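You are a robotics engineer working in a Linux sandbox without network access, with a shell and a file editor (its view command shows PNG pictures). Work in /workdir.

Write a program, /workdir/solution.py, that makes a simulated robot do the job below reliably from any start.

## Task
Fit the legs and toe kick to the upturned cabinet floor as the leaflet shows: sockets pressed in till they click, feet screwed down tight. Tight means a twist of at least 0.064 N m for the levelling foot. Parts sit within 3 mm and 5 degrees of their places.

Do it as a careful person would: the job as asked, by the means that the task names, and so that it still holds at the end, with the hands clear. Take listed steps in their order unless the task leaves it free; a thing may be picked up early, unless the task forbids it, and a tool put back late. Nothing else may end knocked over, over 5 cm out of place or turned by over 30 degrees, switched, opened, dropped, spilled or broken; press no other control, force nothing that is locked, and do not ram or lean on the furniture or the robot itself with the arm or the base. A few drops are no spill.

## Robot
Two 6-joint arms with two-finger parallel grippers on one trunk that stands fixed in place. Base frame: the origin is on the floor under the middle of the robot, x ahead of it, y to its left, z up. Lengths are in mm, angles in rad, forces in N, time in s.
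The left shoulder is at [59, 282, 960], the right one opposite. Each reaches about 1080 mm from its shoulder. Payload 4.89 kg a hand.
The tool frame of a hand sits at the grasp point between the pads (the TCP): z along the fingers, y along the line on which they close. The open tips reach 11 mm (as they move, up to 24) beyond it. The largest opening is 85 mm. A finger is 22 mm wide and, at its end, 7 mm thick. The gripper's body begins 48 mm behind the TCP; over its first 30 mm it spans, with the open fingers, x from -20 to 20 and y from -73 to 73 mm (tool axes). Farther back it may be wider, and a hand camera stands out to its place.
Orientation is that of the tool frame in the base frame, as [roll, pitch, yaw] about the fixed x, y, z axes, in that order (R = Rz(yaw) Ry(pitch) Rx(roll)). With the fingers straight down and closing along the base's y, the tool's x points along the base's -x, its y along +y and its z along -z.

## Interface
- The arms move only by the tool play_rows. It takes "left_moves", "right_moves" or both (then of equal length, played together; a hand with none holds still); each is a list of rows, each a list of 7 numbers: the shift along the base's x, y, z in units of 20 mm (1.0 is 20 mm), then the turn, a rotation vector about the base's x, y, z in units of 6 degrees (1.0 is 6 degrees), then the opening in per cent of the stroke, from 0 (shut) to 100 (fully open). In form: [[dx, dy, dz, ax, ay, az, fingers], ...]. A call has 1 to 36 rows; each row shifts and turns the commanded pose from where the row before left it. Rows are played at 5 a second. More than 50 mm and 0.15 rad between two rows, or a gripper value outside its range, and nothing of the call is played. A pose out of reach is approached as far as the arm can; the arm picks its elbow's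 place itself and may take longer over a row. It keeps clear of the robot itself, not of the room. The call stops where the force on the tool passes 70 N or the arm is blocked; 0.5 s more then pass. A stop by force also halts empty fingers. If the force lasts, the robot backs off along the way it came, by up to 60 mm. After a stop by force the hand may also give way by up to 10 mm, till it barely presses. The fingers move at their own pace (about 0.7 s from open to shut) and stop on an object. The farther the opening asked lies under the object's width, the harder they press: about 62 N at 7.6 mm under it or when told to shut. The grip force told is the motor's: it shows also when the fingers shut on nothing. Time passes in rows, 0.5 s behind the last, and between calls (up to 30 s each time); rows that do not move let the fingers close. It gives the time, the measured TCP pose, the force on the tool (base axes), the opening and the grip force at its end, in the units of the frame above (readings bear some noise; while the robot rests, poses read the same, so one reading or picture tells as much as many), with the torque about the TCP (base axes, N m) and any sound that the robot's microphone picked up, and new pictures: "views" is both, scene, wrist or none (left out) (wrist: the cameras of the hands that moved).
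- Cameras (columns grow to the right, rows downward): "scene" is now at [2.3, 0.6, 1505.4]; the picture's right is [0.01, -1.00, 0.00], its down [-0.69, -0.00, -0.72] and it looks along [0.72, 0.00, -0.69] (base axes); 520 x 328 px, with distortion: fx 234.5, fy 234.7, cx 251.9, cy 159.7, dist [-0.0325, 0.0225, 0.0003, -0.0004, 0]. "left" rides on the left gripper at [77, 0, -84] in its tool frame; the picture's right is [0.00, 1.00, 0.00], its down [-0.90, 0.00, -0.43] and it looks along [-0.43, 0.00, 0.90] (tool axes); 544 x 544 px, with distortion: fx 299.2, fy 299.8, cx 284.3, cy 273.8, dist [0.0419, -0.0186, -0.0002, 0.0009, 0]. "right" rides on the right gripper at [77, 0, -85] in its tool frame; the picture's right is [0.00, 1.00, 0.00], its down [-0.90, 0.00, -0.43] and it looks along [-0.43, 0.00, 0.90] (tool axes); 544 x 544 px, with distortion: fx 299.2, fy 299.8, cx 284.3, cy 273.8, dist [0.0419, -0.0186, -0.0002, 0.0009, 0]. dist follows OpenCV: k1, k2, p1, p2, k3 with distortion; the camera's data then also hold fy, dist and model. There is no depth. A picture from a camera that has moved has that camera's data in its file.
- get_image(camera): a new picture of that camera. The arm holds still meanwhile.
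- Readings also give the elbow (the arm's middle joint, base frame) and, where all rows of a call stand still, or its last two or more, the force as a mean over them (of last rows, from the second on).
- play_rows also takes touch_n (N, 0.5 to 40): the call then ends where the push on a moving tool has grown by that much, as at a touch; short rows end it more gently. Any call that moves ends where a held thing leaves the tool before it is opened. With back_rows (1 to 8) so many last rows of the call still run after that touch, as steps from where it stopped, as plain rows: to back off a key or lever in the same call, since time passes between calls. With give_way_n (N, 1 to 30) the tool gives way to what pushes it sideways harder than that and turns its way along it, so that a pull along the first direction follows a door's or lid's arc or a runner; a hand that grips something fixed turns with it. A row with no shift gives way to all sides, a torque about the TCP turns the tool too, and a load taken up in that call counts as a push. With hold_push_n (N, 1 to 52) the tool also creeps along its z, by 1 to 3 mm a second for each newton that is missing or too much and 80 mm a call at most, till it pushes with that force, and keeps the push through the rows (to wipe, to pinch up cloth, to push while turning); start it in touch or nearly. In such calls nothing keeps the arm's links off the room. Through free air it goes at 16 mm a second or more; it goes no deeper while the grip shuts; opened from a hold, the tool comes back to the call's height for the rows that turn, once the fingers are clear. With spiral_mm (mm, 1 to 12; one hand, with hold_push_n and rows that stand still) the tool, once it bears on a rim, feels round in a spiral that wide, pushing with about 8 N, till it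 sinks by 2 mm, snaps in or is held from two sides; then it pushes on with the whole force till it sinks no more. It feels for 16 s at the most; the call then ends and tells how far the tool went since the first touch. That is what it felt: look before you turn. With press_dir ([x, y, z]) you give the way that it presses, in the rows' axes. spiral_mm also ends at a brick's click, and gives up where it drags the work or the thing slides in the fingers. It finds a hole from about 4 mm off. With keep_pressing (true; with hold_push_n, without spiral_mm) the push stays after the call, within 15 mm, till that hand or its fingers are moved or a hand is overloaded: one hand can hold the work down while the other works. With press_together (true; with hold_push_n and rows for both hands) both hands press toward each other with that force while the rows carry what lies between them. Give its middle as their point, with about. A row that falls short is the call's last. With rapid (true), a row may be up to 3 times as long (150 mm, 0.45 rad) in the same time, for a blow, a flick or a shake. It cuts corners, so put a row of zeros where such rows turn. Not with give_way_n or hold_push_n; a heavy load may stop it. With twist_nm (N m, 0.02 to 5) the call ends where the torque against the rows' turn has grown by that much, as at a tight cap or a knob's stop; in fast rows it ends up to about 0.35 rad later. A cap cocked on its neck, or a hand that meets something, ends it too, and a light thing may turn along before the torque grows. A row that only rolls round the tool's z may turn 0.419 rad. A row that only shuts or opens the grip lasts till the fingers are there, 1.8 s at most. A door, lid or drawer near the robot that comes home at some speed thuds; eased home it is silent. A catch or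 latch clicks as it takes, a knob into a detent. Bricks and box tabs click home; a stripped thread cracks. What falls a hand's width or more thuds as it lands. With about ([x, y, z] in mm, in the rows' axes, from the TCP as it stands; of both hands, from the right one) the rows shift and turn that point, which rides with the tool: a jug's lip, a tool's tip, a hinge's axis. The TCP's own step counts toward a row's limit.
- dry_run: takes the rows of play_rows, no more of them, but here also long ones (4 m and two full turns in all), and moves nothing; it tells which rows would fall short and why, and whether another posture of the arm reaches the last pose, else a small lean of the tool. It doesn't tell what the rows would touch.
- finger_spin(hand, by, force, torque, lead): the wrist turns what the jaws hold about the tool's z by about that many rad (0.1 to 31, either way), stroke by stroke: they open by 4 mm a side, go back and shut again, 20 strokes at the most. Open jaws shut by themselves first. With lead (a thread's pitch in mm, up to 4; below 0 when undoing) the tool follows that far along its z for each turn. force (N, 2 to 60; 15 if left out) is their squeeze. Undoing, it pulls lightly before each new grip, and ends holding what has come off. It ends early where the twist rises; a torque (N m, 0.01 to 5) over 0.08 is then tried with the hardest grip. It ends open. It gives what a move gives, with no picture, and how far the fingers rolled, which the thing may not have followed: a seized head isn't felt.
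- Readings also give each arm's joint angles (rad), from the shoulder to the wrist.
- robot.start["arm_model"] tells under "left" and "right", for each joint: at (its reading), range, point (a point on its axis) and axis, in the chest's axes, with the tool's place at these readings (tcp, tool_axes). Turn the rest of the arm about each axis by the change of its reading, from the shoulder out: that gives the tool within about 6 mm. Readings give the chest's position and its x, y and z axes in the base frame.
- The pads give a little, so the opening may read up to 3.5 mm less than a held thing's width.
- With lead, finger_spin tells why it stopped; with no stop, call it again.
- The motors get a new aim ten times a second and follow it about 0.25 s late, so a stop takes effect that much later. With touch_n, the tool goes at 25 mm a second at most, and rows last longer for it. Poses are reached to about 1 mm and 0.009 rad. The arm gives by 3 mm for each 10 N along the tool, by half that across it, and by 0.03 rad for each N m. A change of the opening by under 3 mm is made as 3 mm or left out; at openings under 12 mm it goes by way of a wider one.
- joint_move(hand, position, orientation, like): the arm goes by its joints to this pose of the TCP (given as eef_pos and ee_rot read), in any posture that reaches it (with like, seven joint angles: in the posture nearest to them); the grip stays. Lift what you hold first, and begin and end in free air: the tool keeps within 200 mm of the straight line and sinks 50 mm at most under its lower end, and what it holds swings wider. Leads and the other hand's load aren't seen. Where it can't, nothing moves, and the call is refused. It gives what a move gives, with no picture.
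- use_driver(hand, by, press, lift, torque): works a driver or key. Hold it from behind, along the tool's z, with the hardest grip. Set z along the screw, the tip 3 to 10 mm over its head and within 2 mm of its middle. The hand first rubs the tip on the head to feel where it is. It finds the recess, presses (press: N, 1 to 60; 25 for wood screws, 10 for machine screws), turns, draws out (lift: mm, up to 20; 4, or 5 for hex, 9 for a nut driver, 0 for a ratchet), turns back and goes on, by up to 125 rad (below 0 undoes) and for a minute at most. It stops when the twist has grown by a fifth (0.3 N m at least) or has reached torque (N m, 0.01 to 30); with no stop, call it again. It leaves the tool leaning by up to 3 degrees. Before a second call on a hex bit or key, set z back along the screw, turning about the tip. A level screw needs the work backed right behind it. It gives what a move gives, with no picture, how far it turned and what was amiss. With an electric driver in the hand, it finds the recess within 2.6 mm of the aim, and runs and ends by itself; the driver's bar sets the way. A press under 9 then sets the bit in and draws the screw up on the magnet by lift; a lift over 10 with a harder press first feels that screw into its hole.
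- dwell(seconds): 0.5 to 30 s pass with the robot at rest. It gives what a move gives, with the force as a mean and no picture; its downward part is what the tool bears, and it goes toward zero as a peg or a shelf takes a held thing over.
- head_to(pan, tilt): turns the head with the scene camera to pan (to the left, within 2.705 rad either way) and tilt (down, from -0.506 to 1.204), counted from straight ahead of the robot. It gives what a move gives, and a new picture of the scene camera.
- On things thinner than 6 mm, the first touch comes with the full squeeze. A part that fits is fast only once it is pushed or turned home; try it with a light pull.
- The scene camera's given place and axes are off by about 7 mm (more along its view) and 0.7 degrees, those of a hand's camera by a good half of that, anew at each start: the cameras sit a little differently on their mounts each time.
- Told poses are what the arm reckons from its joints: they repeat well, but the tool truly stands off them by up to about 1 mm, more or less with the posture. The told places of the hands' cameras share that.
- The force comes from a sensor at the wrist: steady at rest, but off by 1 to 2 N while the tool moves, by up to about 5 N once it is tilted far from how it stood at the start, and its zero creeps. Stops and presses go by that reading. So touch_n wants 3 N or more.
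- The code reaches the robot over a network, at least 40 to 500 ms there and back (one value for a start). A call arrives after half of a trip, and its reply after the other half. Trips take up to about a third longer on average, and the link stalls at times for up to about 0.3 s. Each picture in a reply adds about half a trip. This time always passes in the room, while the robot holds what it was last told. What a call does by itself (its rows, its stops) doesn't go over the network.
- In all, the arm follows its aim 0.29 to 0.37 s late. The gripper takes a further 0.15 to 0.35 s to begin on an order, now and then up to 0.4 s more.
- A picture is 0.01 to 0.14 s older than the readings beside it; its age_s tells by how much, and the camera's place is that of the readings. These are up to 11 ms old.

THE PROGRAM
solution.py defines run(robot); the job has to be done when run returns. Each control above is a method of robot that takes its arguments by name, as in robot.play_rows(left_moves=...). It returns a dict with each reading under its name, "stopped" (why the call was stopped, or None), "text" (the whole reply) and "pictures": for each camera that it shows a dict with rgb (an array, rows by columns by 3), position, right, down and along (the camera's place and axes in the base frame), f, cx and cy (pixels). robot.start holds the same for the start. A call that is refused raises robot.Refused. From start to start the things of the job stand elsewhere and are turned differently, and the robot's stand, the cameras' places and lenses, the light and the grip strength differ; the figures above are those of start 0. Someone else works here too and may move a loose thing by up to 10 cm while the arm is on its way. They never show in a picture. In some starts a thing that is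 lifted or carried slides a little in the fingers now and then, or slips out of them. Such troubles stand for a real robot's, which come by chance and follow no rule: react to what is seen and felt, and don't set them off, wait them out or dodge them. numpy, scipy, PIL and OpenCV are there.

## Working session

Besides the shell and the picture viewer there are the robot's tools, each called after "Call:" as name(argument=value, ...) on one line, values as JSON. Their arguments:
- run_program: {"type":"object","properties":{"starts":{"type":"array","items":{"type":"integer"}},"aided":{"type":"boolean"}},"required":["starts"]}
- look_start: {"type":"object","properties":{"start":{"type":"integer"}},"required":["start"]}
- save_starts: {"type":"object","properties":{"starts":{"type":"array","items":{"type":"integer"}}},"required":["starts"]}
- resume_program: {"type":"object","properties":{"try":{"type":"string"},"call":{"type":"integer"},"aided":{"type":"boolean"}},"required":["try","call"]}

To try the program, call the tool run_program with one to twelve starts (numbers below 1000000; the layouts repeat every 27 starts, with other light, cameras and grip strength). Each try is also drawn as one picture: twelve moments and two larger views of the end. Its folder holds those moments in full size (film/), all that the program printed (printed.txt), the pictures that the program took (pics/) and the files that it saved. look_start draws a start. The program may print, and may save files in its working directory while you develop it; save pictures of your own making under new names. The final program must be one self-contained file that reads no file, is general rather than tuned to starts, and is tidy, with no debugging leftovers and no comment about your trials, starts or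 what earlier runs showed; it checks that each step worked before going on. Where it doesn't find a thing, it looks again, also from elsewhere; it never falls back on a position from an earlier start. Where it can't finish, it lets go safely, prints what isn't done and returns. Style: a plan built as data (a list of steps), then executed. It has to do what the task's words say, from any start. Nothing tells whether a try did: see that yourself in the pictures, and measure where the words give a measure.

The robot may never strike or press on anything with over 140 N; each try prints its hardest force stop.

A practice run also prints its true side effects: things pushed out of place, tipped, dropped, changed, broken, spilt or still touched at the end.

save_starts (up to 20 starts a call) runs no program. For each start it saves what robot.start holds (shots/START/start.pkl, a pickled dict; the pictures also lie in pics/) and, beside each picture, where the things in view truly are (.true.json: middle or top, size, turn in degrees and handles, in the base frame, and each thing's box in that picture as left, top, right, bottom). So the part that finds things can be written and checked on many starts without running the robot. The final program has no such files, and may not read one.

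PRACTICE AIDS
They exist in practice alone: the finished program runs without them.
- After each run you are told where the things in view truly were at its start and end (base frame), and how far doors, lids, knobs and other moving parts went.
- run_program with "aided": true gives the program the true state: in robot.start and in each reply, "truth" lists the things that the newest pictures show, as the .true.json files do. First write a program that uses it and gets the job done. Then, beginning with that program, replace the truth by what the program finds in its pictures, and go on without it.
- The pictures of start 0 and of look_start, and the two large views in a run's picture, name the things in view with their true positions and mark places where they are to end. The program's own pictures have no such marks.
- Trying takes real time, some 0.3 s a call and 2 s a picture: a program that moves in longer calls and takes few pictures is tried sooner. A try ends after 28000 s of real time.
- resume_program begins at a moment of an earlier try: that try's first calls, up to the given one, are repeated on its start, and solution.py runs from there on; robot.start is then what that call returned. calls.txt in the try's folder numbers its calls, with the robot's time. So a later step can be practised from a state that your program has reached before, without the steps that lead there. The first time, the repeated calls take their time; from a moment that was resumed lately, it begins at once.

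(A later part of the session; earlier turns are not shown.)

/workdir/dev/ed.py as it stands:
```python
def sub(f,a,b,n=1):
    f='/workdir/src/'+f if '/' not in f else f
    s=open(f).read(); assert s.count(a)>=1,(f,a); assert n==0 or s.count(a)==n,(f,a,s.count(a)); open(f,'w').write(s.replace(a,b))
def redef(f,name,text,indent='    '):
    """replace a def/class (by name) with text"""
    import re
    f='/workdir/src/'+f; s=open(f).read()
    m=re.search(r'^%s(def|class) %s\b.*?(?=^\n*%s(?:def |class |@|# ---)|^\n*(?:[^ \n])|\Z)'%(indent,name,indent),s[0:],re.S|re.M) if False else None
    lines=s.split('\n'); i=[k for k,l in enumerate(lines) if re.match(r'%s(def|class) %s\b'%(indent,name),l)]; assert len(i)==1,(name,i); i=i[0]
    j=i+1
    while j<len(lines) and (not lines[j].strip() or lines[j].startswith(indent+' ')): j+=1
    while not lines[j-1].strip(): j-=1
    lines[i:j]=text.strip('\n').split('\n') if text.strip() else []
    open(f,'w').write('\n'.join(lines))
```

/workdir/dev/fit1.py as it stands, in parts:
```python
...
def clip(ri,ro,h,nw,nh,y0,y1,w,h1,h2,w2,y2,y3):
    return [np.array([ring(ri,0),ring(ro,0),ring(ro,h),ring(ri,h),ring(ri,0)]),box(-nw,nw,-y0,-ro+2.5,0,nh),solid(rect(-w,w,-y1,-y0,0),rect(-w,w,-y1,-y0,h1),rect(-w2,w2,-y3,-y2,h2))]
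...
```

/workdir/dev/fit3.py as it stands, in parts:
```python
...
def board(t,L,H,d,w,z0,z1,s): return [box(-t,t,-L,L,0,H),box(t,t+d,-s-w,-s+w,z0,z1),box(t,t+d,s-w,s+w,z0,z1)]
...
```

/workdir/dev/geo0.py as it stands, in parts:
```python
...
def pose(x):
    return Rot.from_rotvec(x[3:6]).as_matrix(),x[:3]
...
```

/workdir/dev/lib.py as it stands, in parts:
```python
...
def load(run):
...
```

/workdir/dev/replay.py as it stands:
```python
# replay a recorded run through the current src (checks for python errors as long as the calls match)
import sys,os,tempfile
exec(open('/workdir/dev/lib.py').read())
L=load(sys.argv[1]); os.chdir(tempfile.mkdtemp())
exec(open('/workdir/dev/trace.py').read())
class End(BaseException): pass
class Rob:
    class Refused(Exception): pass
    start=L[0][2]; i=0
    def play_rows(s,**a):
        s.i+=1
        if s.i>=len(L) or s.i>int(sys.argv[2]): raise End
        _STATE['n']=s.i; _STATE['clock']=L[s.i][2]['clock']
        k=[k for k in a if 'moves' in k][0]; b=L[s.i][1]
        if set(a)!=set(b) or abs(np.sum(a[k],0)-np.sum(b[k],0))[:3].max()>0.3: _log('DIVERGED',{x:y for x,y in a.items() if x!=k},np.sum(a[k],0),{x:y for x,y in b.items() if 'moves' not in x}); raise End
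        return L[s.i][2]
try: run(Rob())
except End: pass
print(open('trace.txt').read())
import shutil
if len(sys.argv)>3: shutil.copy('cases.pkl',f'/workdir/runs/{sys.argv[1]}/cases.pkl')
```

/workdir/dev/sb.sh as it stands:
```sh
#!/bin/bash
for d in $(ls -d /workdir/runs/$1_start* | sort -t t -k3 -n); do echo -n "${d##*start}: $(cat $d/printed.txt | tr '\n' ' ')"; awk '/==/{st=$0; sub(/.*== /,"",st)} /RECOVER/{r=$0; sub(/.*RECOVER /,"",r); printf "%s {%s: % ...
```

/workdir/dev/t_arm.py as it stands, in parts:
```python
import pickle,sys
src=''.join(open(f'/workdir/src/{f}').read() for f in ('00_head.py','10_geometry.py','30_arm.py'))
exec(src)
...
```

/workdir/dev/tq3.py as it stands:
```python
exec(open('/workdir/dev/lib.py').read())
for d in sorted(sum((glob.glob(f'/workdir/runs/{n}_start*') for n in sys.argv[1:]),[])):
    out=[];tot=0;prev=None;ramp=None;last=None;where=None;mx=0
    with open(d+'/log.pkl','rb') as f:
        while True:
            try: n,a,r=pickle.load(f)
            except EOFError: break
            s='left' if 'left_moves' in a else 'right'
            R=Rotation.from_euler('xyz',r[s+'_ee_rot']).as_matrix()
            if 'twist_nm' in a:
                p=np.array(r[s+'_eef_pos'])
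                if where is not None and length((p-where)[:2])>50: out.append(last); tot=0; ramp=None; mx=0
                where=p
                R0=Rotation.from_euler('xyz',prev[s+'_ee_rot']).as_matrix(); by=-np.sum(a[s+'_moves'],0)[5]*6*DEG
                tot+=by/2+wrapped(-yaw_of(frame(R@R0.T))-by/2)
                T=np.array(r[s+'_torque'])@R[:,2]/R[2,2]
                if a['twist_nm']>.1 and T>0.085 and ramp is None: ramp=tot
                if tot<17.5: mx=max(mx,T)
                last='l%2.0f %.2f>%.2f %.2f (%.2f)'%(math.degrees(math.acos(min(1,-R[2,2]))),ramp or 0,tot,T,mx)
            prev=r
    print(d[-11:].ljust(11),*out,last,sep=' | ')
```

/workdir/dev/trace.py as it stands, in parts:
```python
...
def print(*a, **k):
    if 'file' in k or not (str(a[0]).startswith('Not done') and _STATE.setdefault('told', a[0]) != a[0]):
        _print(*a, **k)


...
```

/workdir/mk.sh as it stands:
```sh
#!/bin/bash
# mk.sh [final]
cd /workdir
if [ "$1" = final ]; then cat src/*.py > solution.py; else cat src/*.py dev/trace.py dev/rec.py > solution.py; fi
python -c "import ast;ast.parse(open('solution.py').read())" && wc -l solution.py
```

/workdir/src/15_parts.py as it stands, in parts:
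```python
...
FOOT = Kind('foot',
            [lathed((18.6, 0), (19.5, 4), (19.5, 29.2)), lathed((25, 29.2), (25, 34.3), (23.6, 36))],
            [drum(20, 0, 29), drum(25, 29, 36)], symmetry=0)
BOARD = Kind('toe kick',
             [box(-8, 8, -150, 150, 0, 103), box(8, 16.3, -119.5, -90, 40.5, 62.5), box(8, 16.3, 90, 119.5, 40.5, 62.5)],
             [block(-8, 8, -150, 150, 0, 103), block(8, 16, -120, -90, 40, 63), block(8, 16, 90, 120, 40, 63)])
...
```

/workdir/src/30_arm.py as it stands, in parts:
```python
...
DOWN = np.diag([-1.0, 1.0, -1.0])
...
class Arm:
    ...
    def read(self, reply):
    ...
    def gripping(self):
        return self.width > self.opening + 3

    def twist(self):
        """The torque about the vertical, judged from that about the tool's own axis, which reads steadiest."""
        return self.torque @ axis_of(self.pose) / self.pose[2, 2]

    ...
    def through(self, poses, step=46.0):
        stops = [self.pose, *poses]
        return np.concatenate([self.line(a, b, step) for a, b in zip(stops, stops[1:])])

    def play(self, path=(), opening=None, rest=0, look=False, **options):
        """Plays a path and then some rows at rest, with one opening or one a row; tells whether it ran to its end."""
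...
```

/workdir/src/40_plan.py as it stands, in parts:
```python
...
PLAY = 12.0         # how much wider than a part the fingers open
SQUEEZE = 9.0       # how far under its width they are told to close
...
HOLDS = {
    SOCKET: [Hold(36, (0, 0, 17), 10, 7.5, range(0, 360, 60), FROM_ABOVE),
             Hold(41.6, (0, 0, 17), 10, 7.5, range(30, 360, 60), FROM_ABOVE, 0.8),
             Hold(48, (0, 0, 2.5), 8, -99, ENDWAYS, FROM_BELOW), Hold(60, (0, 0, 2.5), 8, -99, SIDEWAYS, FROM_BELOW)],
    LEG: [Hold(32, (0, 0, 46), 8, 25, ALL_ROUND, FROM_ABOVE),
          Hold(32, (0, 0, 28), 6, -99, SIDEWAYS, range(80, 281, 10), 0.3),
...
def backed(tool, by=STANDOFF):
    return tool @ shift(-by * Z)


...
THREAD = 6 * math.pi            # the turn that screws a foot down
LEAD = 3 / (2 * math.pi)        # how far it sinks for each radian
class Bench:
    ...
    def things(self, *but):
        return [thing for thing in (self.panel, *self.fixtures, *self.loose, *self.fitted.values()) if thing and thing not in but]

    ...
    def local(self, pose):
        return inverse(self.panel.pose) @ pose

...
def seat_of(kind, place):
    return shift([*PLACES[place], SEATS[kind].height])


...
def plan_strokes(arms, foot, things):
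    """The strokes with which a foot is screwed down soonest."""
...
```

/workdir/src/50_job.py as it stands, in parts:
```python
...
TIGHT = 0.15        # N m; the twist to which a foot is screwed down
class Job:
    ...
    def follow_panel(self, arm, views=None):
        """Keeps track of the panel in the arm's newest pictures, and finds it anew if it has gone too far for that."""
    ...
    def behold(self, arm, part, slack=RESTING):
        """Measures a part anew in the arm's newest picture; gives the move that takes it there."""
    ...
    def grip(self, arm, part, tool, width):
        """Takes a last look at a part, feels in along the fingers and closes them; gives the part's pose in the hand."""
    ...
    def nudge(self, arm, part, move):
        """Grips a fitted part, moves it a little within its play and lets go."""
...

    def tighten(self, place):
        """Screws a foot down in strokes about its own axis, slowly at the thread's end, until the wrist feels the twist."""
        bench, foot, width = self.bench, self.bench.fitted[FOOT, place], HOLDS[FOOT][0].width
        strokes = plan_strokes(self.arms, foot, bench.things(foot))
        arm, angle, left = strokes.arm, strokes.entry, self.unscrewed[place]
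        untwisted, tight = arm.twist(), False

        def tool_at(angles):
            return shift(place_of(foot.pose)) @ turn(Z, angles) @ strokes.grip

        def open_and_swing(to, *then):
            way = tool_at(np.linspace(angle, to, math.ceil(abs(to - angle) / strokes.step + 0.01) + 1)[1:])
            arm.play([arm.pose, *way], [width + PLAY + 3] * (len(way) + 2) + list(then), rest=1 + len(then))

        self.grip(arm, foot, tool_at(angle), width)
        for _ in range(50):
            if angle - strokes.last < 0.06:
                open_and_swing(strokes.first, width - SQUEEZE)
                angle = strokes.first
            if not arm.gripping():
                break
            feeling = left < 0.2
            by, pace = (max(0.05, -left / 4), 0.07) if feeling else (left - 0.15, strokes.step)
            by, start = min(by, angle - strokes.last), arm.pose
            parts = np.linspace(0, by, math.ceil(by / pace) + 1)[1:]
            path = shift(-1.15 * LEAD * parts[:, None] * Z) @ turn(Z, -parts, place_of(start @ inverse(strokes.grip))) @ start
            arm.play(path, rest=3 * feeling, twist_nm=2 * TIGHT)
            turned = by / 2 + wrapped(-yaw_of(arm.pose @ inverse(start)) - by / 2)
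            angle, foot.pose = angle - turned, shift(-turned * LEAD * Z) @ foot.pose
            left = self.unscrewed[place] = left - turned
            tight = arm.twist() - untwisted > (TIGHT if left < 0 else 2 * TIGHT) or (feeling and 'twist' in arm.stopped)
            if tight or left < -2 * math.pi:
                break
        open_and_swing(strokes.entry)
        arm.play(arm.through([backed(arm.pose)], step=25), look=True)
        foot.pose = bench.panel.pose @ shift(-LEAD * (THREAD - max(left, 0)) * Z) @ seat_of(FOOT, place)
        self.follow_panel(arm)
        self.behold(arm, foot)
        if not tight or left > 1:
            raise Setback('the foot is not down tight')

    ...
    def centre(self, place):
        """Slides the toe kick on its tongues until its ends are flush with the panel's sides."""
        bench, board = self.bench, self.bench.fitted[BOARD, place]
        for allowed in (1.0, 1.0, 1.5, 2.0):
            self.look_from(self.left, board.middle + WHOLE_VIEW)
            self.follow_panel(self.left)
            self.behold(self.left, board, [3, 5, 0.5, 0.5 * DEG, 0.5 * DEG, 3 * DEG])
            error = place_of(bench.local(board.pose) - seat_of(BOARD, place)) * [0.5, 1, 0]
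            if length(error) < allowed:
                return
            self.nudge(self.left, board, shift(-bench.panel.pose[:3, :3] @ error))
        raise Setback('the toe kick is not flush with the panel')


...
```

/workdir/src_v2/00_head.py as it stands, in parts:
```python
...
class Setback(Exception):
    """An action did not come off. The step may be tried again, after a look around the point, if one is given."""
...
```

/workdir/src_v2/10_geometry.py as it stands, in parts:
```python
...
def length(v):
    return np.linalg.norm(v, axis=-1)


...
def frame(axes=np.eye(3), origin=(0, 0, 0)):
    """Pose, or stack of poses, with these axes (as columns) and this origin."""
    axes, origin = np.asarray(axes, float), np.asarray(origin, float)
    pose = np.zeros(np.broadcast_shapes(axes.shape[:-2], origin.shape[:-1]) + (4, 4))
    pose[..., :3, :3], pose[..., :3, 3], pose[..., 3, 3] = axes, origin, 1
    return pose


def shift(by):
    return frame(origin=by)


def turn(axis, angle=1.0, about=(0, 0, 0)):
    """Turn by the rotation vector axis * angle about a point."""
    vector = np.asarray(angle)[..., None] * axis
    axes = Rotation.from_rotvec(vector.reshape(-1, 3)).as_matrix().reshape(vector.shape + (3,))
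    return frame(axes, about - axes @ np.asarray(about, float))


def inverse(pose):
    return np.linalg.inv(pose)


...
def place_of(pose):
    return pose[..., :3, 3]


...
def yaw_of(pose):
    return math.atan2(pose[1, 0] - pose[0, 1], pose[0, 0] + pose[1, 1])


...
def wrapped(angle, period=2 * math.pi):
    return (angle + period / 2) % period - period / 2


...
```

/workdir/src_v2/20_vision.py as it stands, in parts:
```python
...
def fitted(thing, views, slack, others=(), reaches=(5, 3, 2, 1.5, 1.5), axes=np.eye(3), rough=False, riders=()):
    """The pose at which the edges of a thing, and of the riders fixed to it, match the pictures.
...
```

```bash
cd /workdir && python - <<'E'
exec(open('dev/ed.py').read())
sub('50_job.py',"'twist' in arm.stopped","'torque grew' in arm.stopped")
sub('50_job.py',"""            error = place_of(bench.local(board.pose) - seat_of(BOARD, place)) * [0.5, 1, 0]
            if length(error) < allowed:
                return
            self.nudge(self.left, board, shift(-bench.panel.pose[:3, :3] @ error))""","""            error = bench.local(board.pose)[1, 3]
            if abs(error) < allowed:
                return
            self.nudge(self.left, board, shift(-error * bench.panel.pose[:3, 1]))""")
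E
./mk.sh; python dev/replay.py 014_start33 60 | tail -20; grep -n "== \(press\|screw\|slide the\)" runs/014_start33/trace.txt; cat runs/014_start33/calls.txt | sed -n 1,5p
```

```text
1776 solution.py
[37 159] == press in the rear left socket
[37 159]   pick left socket (865.9 153.8 759.6 y68.9 t1.6) lean 9 w 36.0 cost 2.1 
[39 170]   behold socket [ 0.3  0.5 -0. ] [ 1.5 -0.4 -0.3] merit 0.63 local (42.6 223.4 -8.2 y68.5 t0.0)
[44 182]   lifted w 36.1
[45 187]   gauge [ 1.1 -1.7 -1.5] [0.1 0.1 0.2] merit 0.62
[45 187]   track [ 1.5 -1.2 -0.1] [-0.  0. -0.] merit 0.78 n 113
[46 191]   lined up lean 10 part (95.0 105.0 -0.0 y-0.0 t0.0)
[47 193]   lower short 7.5 F [ 0.1 -1.2  0. ] stopped in row 6 (le 
[48 196]     play 0 {'hold_push_n': 22, 'press_dir': [0, 0, -1]} z 800.7 F [-5.4 -1.3 42.9] Tz 0.22 w 36.1  snap
[50 199]   insert True [ 0.5 -0.8 -1.7] [-0.3 -0.4 -0.3]
[52 204]   track [-0.2  0.1  0.1] [-0.  -0.  -0.1] merit 0.86 n 156
[52 204]   behold socket [ 0.   0.1 -0.6] [ 0.  -0.   0.1] merit 0.67 local (95.0 105.1 -0.6 y0.1 t0.0)
[52 204]   accepted
[52 204] == press in the front right socket
[52 204]   pick right socket (710.7 248.7 759.5 y0.6 t0.7) lean 9 w 36.0 cost 1.9 
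[54 216]   behold socket [-1.   2.3  0. ] [ 0.7 -0.1 -0.3] merit 0.65 local (-115.4 321.2 -8.2 y0.3 t0.0)
[59 228]   lifted w 36.1
[60 233]   gauge [-0.8  0.7  0.6] [-0.1  0.1 -0. ] merit 0.52
[60 233]   track [-1.   1.5 -0.1] [0.  0.  0.1] merit 0.74 n 74

24:[22 85] == press in the rear right socket
37:[37 159] == press in the rear left socket
50:[52 204] == press in the front right socket
63:[67 249] == press in the front left socket
199:[201 674] == screw down the front right foot
213:[219 745] == screw down the rear right foot
227:[240 858] == screw down the front left foot
238:[256 930] == screw down the rear left foot
316:[343 1198] == slide the toe kick down on the tongues
1 3.4 s play_rows
2 6.5 s play_rows
3 12.3 s play_rows
4 19.1 s play_rows
5 23.1 s play_rows
```

```bash
cd /workdir && grep -h "hold_push_n': [2-5]" runs/014_start*/trace.txt | sed "s/, 'press_dir': \[0, 0, -1\]//" | awk '{$1="";$2=""; print}' | sort | cut -c1-150 | head -120
```

```text
  play 0 {'hold_push_n': 43.0} z 795.4 F [-11.3 4.6 42.2] Tz 0.00 w 38.7 snap
  play 0 {'hold_push_n': 43.0} z 795.6 F [-12.7 1.3 43.3] Tz 0.00 w 38.9 snap
  play 0 {'hold_push_n': 43.0} z 795.9 F [-8.7 7.4 43.5] Tz -0.10 w 38.8 snap
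  play 0 {'hold_push_n': 43.0} z 796.2 F [-10.4 3.3 42.7] Tz 0.03 w 38.8 snap
  play 0 {'hold_push_n': 43.0} z 796.5 F [-13.1 2.4 42.2] Tz 0.20 w 38.8 snap
  play 0 {'hold_push_n': 43.0} z 796.7 F [-10. 4.2 43.4] Tz 0.47 w 38.8 snap
  play 0 {'hold_push_n': 43.0} z 796.8 F [-13.2 5.3 43.4] Tz 0.20 w 38.7 snap
  play 0 {'hold_push_n': 43.0} z 796.8 F [-8.4 7.7 42.8] Tz 0.05 w 41.5 snap
  play 0 {'hold_push_n': 43.0} z 797.6 F [-14.9 2.6 43.5] Tz 0.32 w 38.8 snap
  play 0 {'hold_push_n': 43.0} z 797.8 F [-13.5 5.1 43. ] Tz -0.02 w 38.8 snap
  play 0 {'hold_push_n': 43.0} z 798.2 F [-14.2 2.3 43.7] Tz -0.05 w 38.8 snap
  play 0 {'hold_push_n': 43.0} z 799.1 F [-13. 5.8 43.1] Tz 0.06 w 36.0 snap
  play 0 {'hold_push_n': 43.0} z 799.1 F [-13.8 -2.5 43. ] Tz -0.30 w 36.0 snap
  play 0 {'hold_push_n': 43.0} z 799.2 F [-12. 2.6 42.5] Tz 0.09 w 36.0 snap
  play 0 {'hold_push_n': 43.0} z 799.2 F [-9.6 4.3 43. ] Tz 0.19 w 38.8 snap
  play 0 {'hold_push_n': 43.0} z 799.3 F [-6.6 8.9 42.9] Tz -0.28 w 37.2 snap
  play 0 {'hold_push_n': 43.0} z 799.4 F [-6.7 6.2 43.4] Tz -0.02 w 36.0 snap
  play 0 {'hold_push_n': 43.0} z 799.5 F [-8. 6.3 42.8] Tz 0.21 w 36.1 snap
  play 0 {'hold_push_n': 43.0} z 799.6 F [-11.7 6. 42.4] Tz -0.03 w 36.0 snap
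  play 0 {'hold_push_n': 43.0} z 799.6 F [-9.9 -3.1 41.9] Tz 0.22 w 36.0 snap
  play 0 {'hold_push_n': 43.0} z 799.7 F [-13.1 2.4 42.6] Tz 0.10 w 36.0 snap
  play 0 {'hold_push_n': 43.0} z 799.7 F [-16.6 -3.9 41.4] Tz -0.07 w 36.0 snap
  play 0 {'hold_push_n': 43.0} z 799.8 F [-13.6 -3.8 41. ] Tz -0.25 w 35.8 snap
  play 0 {'hold_push_n': 43.0} z 799.9 F [-13.4 -2.4 42.4] Tz 0.11 w 36.0 snap
  play 0 {'hold_push_n': 43.0} z 799.9 F [-13.8 4.9 43.5] Tz 0.10 w 35.8 snap
  play 0 {'hold_push_n': 43.0} z 800.0 F [-10.3 4.7 42.2] Tz -0.08 w 36.1 snap
  play 0 {'hold_push_n': 43.0} z 800.0 F [-14.1 -1.7 42.2] Tz 0.35 w 36.0 snap
  play 0 {'hold_push_n': 43.0} z 800.0 F [-8.3 -2.8 43. ] Tz -0.08 w 36.0 snap
  play 0 {'hold_push_n': 43.0} z 800.0 F [-9.7 -3.7 44.2] Tz -0.05 w 36.1 snap
  play 0 {'hold_push_n': 43.0} z 800.1 F [-11.1 2.3 42.1] Tz -0.11 w 36.0 snap
  play 0 {'hold_push_n': 43.0} z 800.1 F [-13.8 -4.1 43.6] Tz -0.03 w 36.0 snap
  play 0 {'hold_push_n': 43.0} z 800.2 F [-9. 3.8 42.2] Tz 0.16 w 36.0 snap
  play 0 {'hold_push_n': 43.0} z 800.3 F [-11.7 -2.7 43.8] Tz 0.05 w 36.0 snap
  play 0 {'hold_push_n': 43.0} z 800.3 F [-11.8 -0.6 41.4] Tz 0.05 w 36.1 snap
  play 0 {'hold_push_n': 43.0} z 800.3 F [-11.8 6.5 43.8] Tz -0.07 w 36.0 snap
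  play 0 {'hold_push_n': 43.0} z 800.3 F [-12.3 -4.1 43.7] Tz 0.07 w 36.0 snap
  play 0 {'hold_push_n': 43.0} z 800.3 F [-14.4 -3.9 42.7] Tz 0.04 w 36.0 snap
  play 0 {'hold_push_n': 43.0} z 800.3 F [-8.5 5.3 43.2] Tz -0.50 w 36.0 snap
  play 0 {'hold_push_n': 43.0} z 800.4 F [-11.5 1.2 43.8] Tz 0.00 w 36.0 snap
  play 0 {'hold_push_n': 43.0} z 800.5 F [-12.3 6.2 42.5] Tz 0.01 w 35.8 snap
  play 0 {'hold_push_n': 43.0} z 800.5 F [-12.4 -3.1 42.8] Tz 0.02 w 36.1 snap
  play 0 {'hold_push_n': 43.0} z 800.7 F [-10.9 0.2 42.8] Tz 0.04 w 36.0 snap
  play 0 {'hold_push_n': 43.0} z 800.7 F [-5.4 -1.3 42.9] Tz 0.22 w 36.1 snap
  play 0 {'hold_push_n': 43.0} z 800.8 F [-8.3 4.8 42.6] Tz 0.02 w 36.0 snap
  play 0 {'hold_push_n': 43.0} z 800.9 F [-11.9 4.4 42.3] Tz 0.08 w 36.0 snap
  play 0 {'hold_push_n': 43.0} z 800.9 F [-7.9 0.5 44.1] Tz -0.08 w 36.0 snap
  play 0 {'hold_push_n': 43.0} z 801.7 F [-7.1 4.9 42.7] Tz 0.30 w 36.0 snap
  play 0 {'hold_push_n': 43.0} z 810.7 F [-11.5 -5.2 42.8] Tz 0.06 w 36.0
  play 0 {'hold_push_n': 51.6} z 800.3 F [-14.8 -3.2 52.6] Tz 0.23 w 36.0 snap
```

Call:
run_program(starts=[59,60,66], aided=false)

```text
start 59: the program ran to its end; ended at 1095 s after 325 calls; force stops 0; side effects: none; picture: runs/015_start59/film.png
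truly, at the start (base frame, mm): toe kick board middle [825.0, 331.0, 801.0], turned 180.0 degrees; cabinet leg middle [1090.0, -432.0, 756.0], turned -94.0 degrees; cabinet leg middle [886.0, -429.0, 793.0], turned -36.0 degrees; cabinet leg middle [944.0, -263.0, 792.0], turned -10.0 degrees; cabinet leg middle [740.0, -390.0, 793.0], turned 179.0 degrees; toe kick clip middle [957.0, 148.0, 766.0], turned -136.0 degrees; toe kick clip middle [943.0, 278.0, 766.0], turned -95.0 degrees; leg socket middle [710.0, 155.0, 770.0], turned -90.0 degrees; levelling foot middle [670.0, -303.0, 768.0], turned 93.0 degrees; leg socket middle [727.0, 246.0, 770.0], turned -171.0 degrees; levelling foot middle [684.0, -459.0, 768.0], turned -143.0 degrees; leg socket middle [800.0, 155.0, 770.0], turned -90.0 degrees; levelling foot middle [820.0, -463.0, 768.0], turned 92.0 degrees; leg socket middle [815.0, 240.0, 770.0], turned 44.0 degrees; levelling foot middle [818.0, -302.0, 768.0], turned -152.0 degrees; cabinet floor panel middle [825.0, -70.0, 759.0], turned -90.0 degrees
truly, at the end (base frame, mm): toe kick board middle [765.0, -70.0, 820.0], turned -90.0 degrees; cabinet leg middle [805.0, -175.0, 821.0], turned -31.0 degrees; cabinet leg middle [920.0, -175.0, 821.0], turned -34.0 degrees; cabinet leg middle [805.0, 35.0, 821.0], turned -33.0 degrees; cabinet leg middle [920.0, 34.0, 821.0], turned -154.0 degrees; toe kick clip middle [799.0, -175.0, 815.0], turned -90.0 degrees; toe kick clip middle [798.0, 35.0, 815.0], turned -90.0 degrees; leg socket middle [920.0, -175.0, 778.0], turned -90.0 degrees; levelling foot middle [920.0, 34.0, 866.0], turned 88.0 degrees; levelling foot middle [920.0, -175.0, 866.0], turned -140.0 degrees; leg socket middle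 [920.0, 34.0, 778.0], turned -90.0 degrees; levelling foot middle [805.0, -175.0, 866.0], turned 87.0 degrees; levelling foot middle [805.0, 35.0, 866.0], turned -155.0 degrees; cabinet face frame middle [432.0, 842.0, 834.0], turned -177.0 degrees; cabinet hinge middle [732.0, 742.0, 835.0], turned 179.0 degrees; cabinet hinge carton middle [770.0, 780.0, 832.0], turned 180.0 degrees

start 60: the program ran to its end; ended at 992 s after 310 calls; force stops 0; side effects: none; picture: runs/015_start60/film.png
truly, at the start (base frame, mm): toe kick board middle [825.0, 331.0, 801.0], turned 180.0 degrees; cabinet leg middle [688.0, -448.0, 793.0], turned 141.0 degrees; cabinet leg middle [880.0, -390.0, 793.0], turned -90.0 degrees; cabinet leg middle [900.0, -439.0, 793.0], turned -9.0 degrees; cabinet leg middle [951.0, -253.0, 792.0], turned -105.0 degrees; toe kick clip middle [973.0, 131.0, 766.0], turned -179.0 degrees; toe kick clip middle [965.0, 216.0, 766.0], turned 95.0 degrees; leg socket middle [710.0, 155.0, 770.0], turned -90.0 degrees; levelling foot middle [678.0, -361.0, 768.0], turned -19.0 degrees; leg socket middle [710.0, 250.0, 770.0], turned -90.0 degrees; levelling foot middle [814.0, -466.0, 768.0], turned 28.0 degrees; leg socket middle [866.0, 155.0, 769.0], turned -21.0 degrees; levelling foot middle [790.0, -300.0, 768.0], turned -90.0 degrees; leg socket middle [800.0, 250.0, 770.0], turned -90.0 degrees; levelling foot middle [1015.0, -397.0, 764.0], turned 113.0 degrees
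truly, at the end (base frame, mm): toe kick board middle [766.0, -70.0, 820.0], turned -90.0 degrees; cabinet leg middle [921.0, 35.0, 821.0], turned 147.0 degrees; cabinet leg middle [921.0, -174.0, 821.0], turned -93.0 degrees; cabinet leg middle [806.0, 35.0, 821.0], turned 28.0 degrees; cabinet leg middle [806.0, -175.0, 821.0], turned -93.0 degrees; toe kick clip middle [799.0, -175.0, 815.0], turned -90.0 degrees; toe kick clip middle [799.0, 35.0, 815.0], turned -90.0 degrees; leg socket middle [921.0, -175.0, 778.0], turned -90.0 degrees; levelling foot middle [921.0, 35.0, 866.0], turned 9.0 degrees; levelling foot middle [806.0, 35.0, 866.0], turned 22.0 degrees; leg socket middle [921.0, 35.0, 778.0], turned -90.0 degrees; levelling foot middle [921.0, -174.0, 866.0], turned -92.0 degrees; levelling foot middle [806.0, -175.0, 866.0], turned 117.0 degrees; cabinet face frame middle [432.0, 842.0, 834.0], turned -177.0 degrees; cabinet hinge middle [732.0, 742.0, 835.0], turned 179.0 degrees; cabinet hinge carton middle [770.0, 780.0, 832.0], turned 180.0 degrees

start 66: the program ran to its end; ended at 1057 s after 328 calls; force stops 0; side effects: none; picture: runs/015_start66/film.png
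truly, at the start (base frame, mm): toe kick board middle [825.0, 331.0, 801.0], turned 180.0 degrees; cabinet leg middle [712.0, -364.0, 793.0], turned 31.0 degrees; cabinet leg middle [843.0, -413.0, 793.0], turned 13.0 degrees; cabinet leg middle [931.0, -256.0, 792.0], turned 164.0 degrees; cabinet leg middle [971.0, -444.0, 793.0], turned -103.0 degrees; toe kick clip middle [892.0, 148.0, 766.0], turned -33.0 degrees; toe kick clip middle [924.0, 231.0, 766.0], turned 144.0 degrees; leg socket middle [684.0, 144.0, 770.0], turned 164.0 degrees; levelling foot middle [679.0, -472.0, 768.0], turned 8.0 degrees; leg socket middle [667.0, 254.0, 769.0], turned 55.0 degrees; levelling foot middle [756.0, -480.0, 768.0], turned 48.0 degrees; leg socket middle [1011.0, 256.0, 760.0], turned -86.0 degrees; levelling foot middle [817.0, -268.0, 768.0], turned 49.0 degrees; leg socket middle [800.0, 250.0, 770.0], turned -90.0 degrees; levelling foot middle [659.0, -288.0, 768.0], turned 71.0 degrees; cabinet floor panel middle [825.0, -70.0, 759.0], turned -90.0 degrees
truly, at the end (base frame, mm): toe kick board middle [765.0, -70.0, 820.0], turned -90.0 degrees; cabinet leg middle [920.0, -174.0, 821.0], turned 28.0 degrees; cabinet leg middle [919.0, 35.0, 821.0], turned 27.0 degrees; cabinet leg middle [805.0, -175.0, 821.0], turned 148.0 degrees; cabinet leg middle [804.0, 35.0, 821.0], turned -93.0 degrees; toe kick clip middle [799.0, -175.0, 815.0], turned -90.0 degrees; toe kick clip middle [797.0, 35.0, 815.0], turned -90.0 degrees; leg socket middle [920.0, -174.0, 778.0], turned 90.0 degrees; levelling foot middle [920.0, -174.0, 866.0], turned 12.0 degrees; levelling foot middle [804.0, 35.0, 866.0], turned 70.0 degrees; levelling foot middle [805.0, -175.0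, 866.0], turned 48.0 degrees; leg socket middle [919.0, 36.0, 778.0], turned -90.0 degrees; levelling foot middle [919.0, 35.0, 866.0], turned 67.0 degrees; cabinet face frame middle [432.0, 842.0, 834.0], turned -177.0 degrees; cabinet hinge middle [732.0, 742.0, 835.0], turned 179.0 degrees; cabinet hinge carton middle [770.0, 780.0, 832.0], turned 180.0 degrees
```

```bash
cd /workdir; dev/sb.sh 015; python dev/tq3.py 015; grep -h "hold_push_n': [2-5]" runs/015_start*/trace.txt | sed "s/, 'press_dir': \[0, 0, -1\]//" | cut -c1-150; sed -n '/== screw down the rear left/,/== straighten/p' runs/015_start59/trace.txt | cut -c1-170; sed -n '/== slide the toe/,$p' runs/015_start59/trace.txt | cut -c1-170
```

```text
59: R [176 {set on the rear right foot: a foot is not where it was}  
60: 
66: [31 {press in the rear right socket: a socket slipped out of the fingers}  
015_start59 | l 0 18.76>18.95 0.19 (0.04) | l 5 18.85>19.00 0.17 (0.01) | l 1 18.70>18.94 0.18 (0.05) | l25 5.86>18.90 0.17 (0.23)
015_start60 | l 0 18.70>18.90 0.14 (0.03) | l 5 18.71>18.94 0.15 (0.04) | l 1 18.70>18.95 0.22 (0.03) | l25 3.76>18.90 0.25 (0.20)
015_start66 | l 0 18.74>18.99 0.33 (0.02) | l 5 5.08>18.94 0.19 (0.09) | l 0 18.70>18.99 0.33 (0.04) | l20 18.75>18.93 0.15 (0.03)
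[33 143]     play 0 {'hold_push_n': 22} z 805.4 F [-5.9 -3.3 21.5] Tz 0.04 w 36.0  
[34 146]     play 0 {'hold_push_n': 42} z 800.3 F [-13.6  -3.7  41. ] Tz -0.02 w 36.0  snap
[49 185]     play 0 {'hold_push_n': 22} z 800.4 F [-8.5  3.  24. ] Tz 0.01 w 36.0  snap
[64 228]     play 0 {'hold_push_n': 22} z 800.8 F [-8.  -3.4 23.4] Tz -0.09 w 36.0  snap
[78 266]     play 0 {'hold_push_n': 22} z 796.9 F [-8.9  4.1 22.1] Tz 0.01 w 38.7  snap
[33 135]     play 0 {'hold_push_n': 22} z 805.5 F [-5.4 -1.9 21.7] Tz -0.02 w 35.9  
[34 138]     play 0 {'hold_push_n': 42} z 800.1 F [-12.4  -3.1  41.4] Tz -0.13 w 35.9  snap
[50 176]     play 0 {'hold_push_n': 22} z 806.1 F [-3.3  1.  21.8] Tz 0.03 w 35.9  
[51 179]     play 0 {'hold_push_n': 42} z 801.0 F [-5.8  2.  42.9] Tz -0.14 w 35.9  snap
[66 218]     play 0 {'hold_push_n': 22} z 800.3 F [-8.1 -1.2 21. ] Tz 0.09 w 35.9  snap
[80 253]     play 0 {'hold_push_n': 22} z 800.8 F [-5.6  2.3 20.5] Tz 0.24 w 38.9  
[81 256]     play 0 {'hold_push_n': 42} z 796.5 F [-12.2   5.2  43. ] Tz 0.22 w 38.9  snap
[47 180]     play 0 {'hold_push_n': 22} z 802.7 F [-1.7 -1.4 16.9] Tz -0.11 w 35.9  
[48 183]     play 0 {'hold_push_n': 42} z 800.9 F [-11.4  -3.6  42.5] Tz -0.06 w 35.9  snap
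[63 222]     play 0 {'hold_push_n': 22} z 800.8 F [-4.1  2.  15.6] Tz -0.09 w 35.9  snap
[78 262]     play 0 {'hold_push_n': 22} z 805.0 F [-5.9  1.7 20.4] Tz 0.02 w 35.9  
[79 265]     play 0 {'hold_push_n': 42} z 800.4 F [-14.    0.2  42.1] Tz -0.02 w 35.9  snap
[94 306]     play 0 {'hold_push_n': 22} z 803.9 F [-5.3  2.6 21.5] Tz -0.03 w 41.2  
[95 308]     play 0 {'hold_push_n': 42} z 797.4 F [-9.   6.  43.1] Tz 0.35 w 41.2  snap
[275 904] == screw down the rear left foot
[275 904]   strokes left lean 25 span 2.1 entry 1.7
[276 910]   behold foot [ 0.7 -0.9 -0. ] [-0.  -0.   0.8] merit 0.75 local (95.8 104.1 89.0 y0.8 t0.0)
[280 922]     play 12 {'twist_nm': 0.3} z 898.7 F [-1.8 -0.2  2. ] Tz 0.14 w 48.8  
[282 933]     play 15 {'twist_nm': 0.3} z 896.5 F [-1.3  0.3  2.1] Tz 0.12 w 49.7  
[284 943]     play 15 {'twist_nm': 0.3} z 895.2 F [-4.1 -1.   1. ] Tz 0.12 w 49.7  
[286 954]     play 15 {'twist_nm': 0.3} z 894.2 F [-4.4 -2.1  1.7] Tz 0.12 w 48.8  
[288 964]     play 15 {'twist_nm': 0.3} z 894.0 F [-3.8 -1.   0.8] Tz 0.11 w 49.7  
[290 975]     play 15 {'twist_nm': 0.3} z 892.4 F [-2.7 -1.3  1.1] Tz 0.13 w 49.7  
[292 986]     play 15 {'twist_nm': 0.3} z 891.4 F [-1.9 -0.9  1.8] Tz 0.11 w 49.1  
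[294 997]     play 15 {'twist_nm': 0.3} z 891.0 F [-3.3 -0.2  2.3] Tz 0.13 w 49.7  
[296 1007]     play 15 {'twist_nm': 0.3} z 889.6 F [-1.8 -0.1  2.2] Tz 0.09 w 49.7  
[298 1014]     play 2 {'twist_nm': 0.3} z 888.6 F [-1.8 -0.3 -1.1] Tz 0.08 w 49.1  
[299 1016]     play 1 {'twist_nm': 0.3} z 888.6 F [-1.8 -0.3 -1. ] Tz 0.07 w 49.1  
[300 1018]     play 1 {'twist_nm': 0.3} z 888.6 F [-2.   0.  -0.5] Tz 0.07 w 49.1  
[301 1020]     play 1 {'twist_nm': 0.3} z 888.7 F [-2.2 -0.5 -0.6] Tz 0.12 w 49.1  
[302 1021]     play 1 {'twist_nm': 0.3} z 888.7 F [-1.9 -0.3 -1.1] Tz 0.14 w 49.1  
[304 1026]   track [ 0.7 -1.  -0. ] [-0.  0.  0.] merit 0.85 n 56
[304 1026]   behold foot [ 0.1  0.2 -0. ] [-0.  -0.  -0.1] merit 0.82 local (95.1 105.2 80.0 y-0.1 t0.0)
[304 1026] == straighten the front right clip
[308 1044] == slide the toe kick down on the tongues
[308 1044]   pick left toe kick (825.5 333.6 749.8 y-90.0 t0.3) lean 0 w 16.0 cost 1.2 
[309 1048]   behold toe kick [0.5 0.5 0. ] [0.3 0.1 0.1] merit 0.90 local (1.4 405.2 -18.4 y-90.0 t0.0)
[310 1051]   behold toe kick [-0.8  0.4  0. ] [-0.  0. -0.] merit 0.84 local (0.6 405.7 -18.4 y-90.0 t0.0)
[315 1062]   lifted w 16.0
[316 1066]   gauge [1.5 0.  1.4] [-0.3 -0.5 -0.5] merit 0.60
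[316 1066]   track [ 0.1  0.8 -0.3] [-0.   0.  -0.1] merit 0.75 n 30
[317 1068]   lined up lean 1 part (-64.0 -0.0 0.5 y0.0 t0.0)
[318 1073]   lower short -0.1 F [0.8 0.3 0.3]  
[320 1079]   lower short 1.9 F [-0.1 -0.2  2.2] stopped in row 14 (l 
[320 1079]   insert True [-0.  -0.3  1.9] [-0.  -0.3  0. ]
[323 1088]   track [-0.8 -0.6  0.1] [ 0. -0.  0.] merit 0.91 n 165
[323 1088]   behold toe kick [ 0.9  0.1 -0.5] [0.  0.  0.6] merit 0.94 local (-63.1 0.1 0.0 y0.6 t0.0)
[323 1088]   accepted
[323 1088] == centre the toe kick
[324 1090]   track [-0.1 -0.1  0. ] [ 0. -0. -0.] merit 0.90 n 165
[324 1090]   behold toe kick [ 0.6  0.1 -0. ] [0.  0.  0.7] merit 0.93 local (-63.4 0.1 0.5 y0.7 t0.0)
```

```bash
cd /workdir && cat dev/tq.py; python - <<'E'
exec(open('/workdir/dev/lib.py').read())
for run,a0,b0 in (('015_start59',276,304),('015_start60',262,292)):
  with open(f'runs/{run}/log.pkl','rb') as f:
    i=0
    while True:
        try: n,a,r=pickle.load(f)
        except EOFError: break
        if a0<=i<=b0:
            s='left' if 'left_moves' in a else 'right'
            R=Rotation.from_euler('xyz',r[s+'_ee_rot']).as_matrix(); T=np.array(r[s+'_torque'])
            print(i,'tw' if 'twist_nm' in a else '  ','yaw %.2f'%yaw_of(frame(R@DOWN)),'w %.0f'%r[s+'_grip_width'],np.round(r[s+'_force'],1),np.round(T,2),'tool %.2f'%(T@R[:,2]/R[2,2]))
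        i+=1
E
```

```text
exec(open('/workdir/dev/lib.py').read())
L=load(sys.argv[1])
for i in range(int(sys.argv[2]),min(int(sys.argv[3])+1,len(L))):
    n,a,r=L[i]; s='left' if 'left_moves' in a else 'right'; rows=np.array(a[s+'_moves'])
    print(i,s[0],len(rows),'dz%.1f'%(rows[:,2].sum()*20),'rz%.0f'%(rows[:,5].sum()*6),'o%.0f'%(rows[-1,6]*.85),a.get('twist_nm') or a.get('touch_n') or '',np.array(r[s+'_eef_pos']),'yaw%.0f'%(r[s+'_ee_rot'][2]/DEG),'F',np.array(r[s+'_force']),'T',np.array(r[s+'_torque']),'w',r[s+'_grip_width'],(r['stopped'] or '')[11:17])
276    yaw 0.18 w 62 [-2.3 -0.3 -1.1] [ 0.01 -0.35  0.01] tool 0.03
277    yaw 0.18 w 62 [-1.1 -0.1 -1. ] [-0.03 -0.22  0.03] tool 0.06
278    yaw 0.18 w 62 [-2.7 -0.1 -0.9] [-0.01 -0.43  0.01] tool 0.05
279    yaw 0.17 w 49 [-1.8  0.3  1.8] [ 0.21 -0.33  0.05] tool -0.02
280 tw yaw -1.49 w 49 [-1.8 -0.2  2. ] [-0.24 -0.22  0.14] tool 0.05
281    yaw 0.61 w 50 [-2.6 -0.1 -1.1] [ 0.02 -0.4  -0.09] tool 0.01
282 tw yaw -1.48 w 50 [-1.3  0.3  2.1] [-0.12 -0.14  0.12] tool 0.06
283    yaw 0.61 w 50 [-1.8 -0.7 -0.7] [ 0.08 -0.3  -0.01] tool 0.04
284 tw yaw -1.48 w 50 [-4.1 -1.   1. ] [-0.24  0.08  0.12] tool 0.17
285    yaw 0.62 w 49 [-1.8 -0.8 -0.9] [ 0.1  -0.26  0.  ] tool 0.03
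286 tw yaw -1.49 w 49 [-4.4 -2.1  1.7] [-0.32  0.21  0.12] tool 0.23
287    yaw 0.62 w 50 [-2.3 -0.5 -0.4] [ 0.05 -0.34 -0.04] tool 0.03
288 tw yaw -1.48 w 50 [-3.8 -1.   0.8] [-0.31  0.03  0.11] tool 0.14
289    yaw 0.62 w 50 [-1.7 -0.8 -0.8] [ 0.11 -0.28 -0.01] tool 0.02
290 tw yaw -1.48 w 50 [-2.7 -1.3  1.1] [-0.25 -0.04  0.13] tool 0.12
291    yaw 0.61 w 49 [-1.8 -0.8 -0.5] [ 0.08 -0.27 -0.05] tool -0.01
292 tw yaw -1.49 w 49 [-1.9 -0.9  1.8] [-0.2  -0.11  0.11] tool 0.07
293    yaw 0.61 w 50 [-2.1 -0.9 -0.5] [ 0.11 -0.33 -0.01] tool 0.03
294 tw yaw -1.48 w 50 [-3.3 -0.2  2.3] [-0.23 -0.03  0.13] tool 0.12
295    yaw 0.62 w 50 [-2.5 -0.3 -0.3] [ 0.01 -0.36 -0.07] tool 0.02
296 tw yaw -1.48 w 50 [-1.8 -0.1  2.2] [-0.28 -0.04  0.09] tool 0.08
297    yaw 0.61 w 49 [-2.3 -0.6 -0.5] [ 0.06 -0.34 -0.02] tool 0.05
298 tw yaw 0.37 w 49 [-1.8 -0.3 -1.1] [ 0.08 -0.32  0.08] tool 0.10
299 tw yaw 0.32 w 49 [-1.8 -0.3 -1. ] [ 0.01 -0.31  0.07] tool 0.11
300 tw yaw 0.27 w 49 [-2.   0.  -0.5] [-0.04 -0.27  0.07] tool 0.12
301 tw yaw 0.22 w 49 [-2.2 -0.5 -0.6] [ 0.03 -0.36  0.12] tool 0.14
302 tw yaw 0.17 w 49 [-1.9 -0.3 -1.1] [-0.01 -0.3   0.14] tool 0.17
303    yaw 0.17 w 65 [-1.8 -0.3 -0.9] [ 0.   -0.3   0.03] tool 0.05
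304    yaw 0.17 w 65 [-1.5  0.  -1.2] [-0.03 -0.29  0.  ] tool 0.04
262    yaw 0.17 w 62 [-1.8  0.5  2.1] [-0.11 -0.09 -0.03] tool 0.03
263    yaw 0.17 w 50 [-1.9  0.5  2. ] [-0.1  -0.1  -0.03] tool 0.02
264 tw yaw -1.49 w 50 [-1.8 -2.5  4. ] [ 0.03  0.18 -0.01] tool 0.07
265    yaw 0.61 w 50 [-1.7  1.2  3.6] [-0.16 -0.12 -0.07] tool 0.02
266 tw yaw -1.48 w 50 [-4.  -2.9  5.6] [ 0.02  0.41 -0.03] tool 0.16
267    yaw 0.61 w 49 [-1.7  0.7  0.7] [-0.14 -0.15 -0.07] tool 0.02
268 tw yaw -1.49 w 49 [-4.3 -2.9  3.6] [ 0.01  0.47 -0.02] tool 0.20
269    yaw 0.62 w 50 [-1.7  0.7  0.8] [-0.05 -0.13 -0.04] tool 0.01
270 tw yaw -1.48 w 50 [-3.4 -2.3  3.1] [-0.03  0.37 -0.04] tool 0.13
271    yaw 0.61 w 49 [-1.4  0.8  0.7] [-0.14 -0.11 -0.06] tool 0.02
272 tw yaw -1.49 w 49 [-3.4 -3.3  3.3] [-0.07  0.32 -0.01] tool 0.14
273    yaw 0.61 w 49 [-1.4  0.2  0.9] [-0.08 -0.09 -0.04] tool 0.01
274 tw yaw -1.49 w 49 [-4.9 -2.9  3.1] [-0.07  0.41 -0.01] tool 0.18
275    yaw 0.61 w 50 [-1.3  0.5  0.9] [-0.13 -0.07 -0.04] tool 0.03
276 tw yaw -1.49 w 50 [-1.8 -3.2  3.6] [-0.1   0.25 -0.03] tool 0.09
277    yaw 0.62 w 49 [-1.7  0.5  0.8] [-0.12 -0.12 -0.05] tool 0.03
278 tw yaw -1.48 w 49 [-2.2 -2.2  3.3] [ 0.01  0.27 -0.04] tool 0.08
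279    yaw 0.61 w 50 [-1.8  0.7  1.1] [-0.15 -0.13 -0.07] tool 0.02
280 tw yaw -1.48 w 50 [-2.7 -3.4  4.4] [-0.06  0.24  0.02] tool 0.13
281    yaw 0.61 w 50 [-1.3  1.2  3.9] [-0.1  -0.08 -0.09] tool -0.03
282 tw yaw 0.38 w 50 [0.  0.7 4.3] [-0.08 -0.11  0.04] tool 0.09
283 tw yaw 0.32 w 50 [-0.2  1.6  4.8] [ 0.05 -0.14  0.03] tool 0.03
284 tw yaw 0.27 w 50 [-0.4  1.3  4.1] [-0.12 -0.14  0.04] tool 0.11
285 tw yaw 0.23 w 50 [-0.9 -0.3  3.9] [-0.14 -0.1   0.05] tool 0.12
286 tw yaw 0.17 w 50 [-0.3  0.4  4.8] [-0.13 -0.05  0.05] tool 0.11
287 tw yaw 0.17 w 50 [-0.6  0.   2.9] [-0.13 -0.07  0.18] tool 0.25
288    yaw 0.17 w 65 [-1.7  0.8  1.5] [-0.14 -0.1  -0.05] tool 0.02
289    yaw 0.17 w 65 [-1.6  0.8  1. ] [-0.12 -0.11 -0.07] tool -0.01
290    yaw -0.00 w 65 [ 0.1 -0.7  0.5] [0.09 0.03 0.01] tool 0.01
291    yaw 0.00 w 85 [ 0.8 -1.   0.1] [0.15 0.08 0.03] tool 0.03
292    yaw -0.00 w 85 [ 1.1 -0.7 -0.3] [0.13 0.15 0.04] tool 0.04
```

```bash
cd /workdir && python - <<'E'
exec(open('dev/ed.py').read())
redef('30_arm.py','twist','')
sub('30_arm.py','self.width > self.opening + 3\n\n\n','self.width > self.opening + 3\n\n')
redef('50_job.py','tighten','''
    def tighten(self, place):
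        """Screws a foot down in strokes about its own axis, and at the thread's end in small steps until the wrist feels the twist."""
        bench, foot, width = self.bench, self.bench.fitted[FOOT, place], HOLDS[FOOT][0].width
        strokes = plan_strokes(self.arms, foot, bench.things(foot))
        arm, angle, left = strokes.arm, strokes.entry, self.unscrewed[place]

        def tool_at(angles):
            return shift(place_of(foot.pose)) @ turn(Z, angles) @ strokes.grip

        def open_and_swing(to, *then):
            way = tool_at(np.linspace(angle, to, math.ceil(abs(to - angle) / strokes.step + 0.01) + 1)[1:])
            arm.play([arm.pose, *way], [width + PLAY + 3] * (len(way) + 2) + list(then), rest=1 + len(then))

        def screw(by, pace, rest):
            start, parts = arm.pose, np.linspace(0, by, math.ceil(by / pace) + 1)[1:]
            turns = shift(-1.15 * LEAD * parts[:, None] * Z) @ turn(Z, -parts, place_of(start @ inverse(strokes.grip)))
            arm.play(turns @ start, rest=rest, twist_nm=2 * TIGHT)
            return by / 2 + wrapped(-yaw_of(arm.pose @ inverse(start)) - by / 2)

        self.grip(arm, foot, tool_at(angle), width)
        gripped_at, untwisted, stiff, tight = angle, arm.torque[2], False, False
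        for _ in range(50):
            feeling = stiff or left < 0.2
            if angle - strokes.last < 0.06 or (feeling and gripped_at - angle > 0.6):   # the torque's zero drifts as the hand turns
                open_and_swing(strokes.first, width - SQUEEZE)
                angle, gripped_at, untwisted = strokes.first, strokes.first, arm.torque[2]
            if not arm.gripping():
                break
            by, pace = (np.clip(-left / 4, 0.05, 0.3), 0.07) if feeling else (left - 0.15, strokes.step)
            turned = screw(min(by, angle - strokes.last), pace, rest=3 * feeling)
            angle, foot.pose = angle - turned, shift(-turned * LEAD * Z) @ foot.pose
            left = self.unscrewed[place] = left - turned
            halted = 'torque grew' in arm.stopped
            stiff, tight = stiff or halted, feeling and (halted or arm.torque[2] - untwisted > (TIGHT if left < 0 else 2 * TIGHT))
            if tight or left < -2 * math.pi:
                break
        open_and_swing(strokes.entry)
        arm.play(arm.through([backed(arm.pose)], step=25), look=True)
        foot.pose = bench.panel.pose @ shift(-LEAD * (THREAD - max(left, 0)) * Z) @ seat_of(FOOT, place)
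        self.follow_panel(arm)
        self.behold(arm, foot)
        if not tight or left > 1:
            raise Setback('the foot is not down tight')
''')
E
sed -n 40,56p src/30_arm.py; ./mk.sh; python dev/replay.py 015_start60 400 | tail -12 | cut -c1-200
```

```text
        self.force = np.array(reply[self.name + '_force'], float)
        self.torque = np.array(reply[self.name + '_torque'], float)
        self.width = reply[self.name + '_grip_width']
        self.stopped = reply['stopped'] or ''
        self.heard += reply.get('heard') or ''
        if self.name in (reply.get('pictures') or {}):
            self.view = View(reply['pictures'][self.name], self)

    def load(self, tool=None):
        """The part in the hand as it stands in the room."""
        return Thing(self.held.kind, (self.pose if tool is None else tool) @ self.held.pose)

    def gripping(self):
        return self.width > self.opening + 3

    def posture(self, pose):
        along = axis_of(pose)
1775 solution.py
[198 576]   track [ 0.2 -0.7 -0.1] [ 0.  -0.   0.1] merit 0.87 n 85
[198 576]   behold foot [ 0.2  0.7 -0.3] [ 0.1 -0.   3. ] merit 0.82 local (-19.5 -104.0 88.7 y3.0 t0.1)
[198 576]   accepted
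[198 576] == screw down the front right foot
[198 576]   strokes right lean 0 span 5.6 entry 5.6
[199 584]   behold foot [0.8 0.7 0. ] [ 0.1 -0.  -0.5] merit 0.78 local (-19.2 -104.3 89.0 y-0.5 t0.1)
[203 594]     play 14 {'twist_nm': 0.3} z 896.9 F [ 0.5 -2.6  3.1] Tz 0.03 w 49.1  
[205 605]     play 14 {'twist_nm': 0.3} z 893.7 F [ 0.9 -2.2  0.5] Tz 0.03 w 49.1  
[207 614]     play 14 {'twist_nm': 0.3} z 891.8 F [ 0.9 -0.5  2.5] Tz 0.02 w 49.6  
[209 622]     play 5 {'twist_nm': 0.3} z 890.6 F [ 2.2 -1.1  0.6] Tz 0.12 w 49.6  
[210 624] DIVERGED {} [ -0.03   0.02   0.01   0.03   0.03  18.4  578.82] {'twist_nm': 0.3}
```

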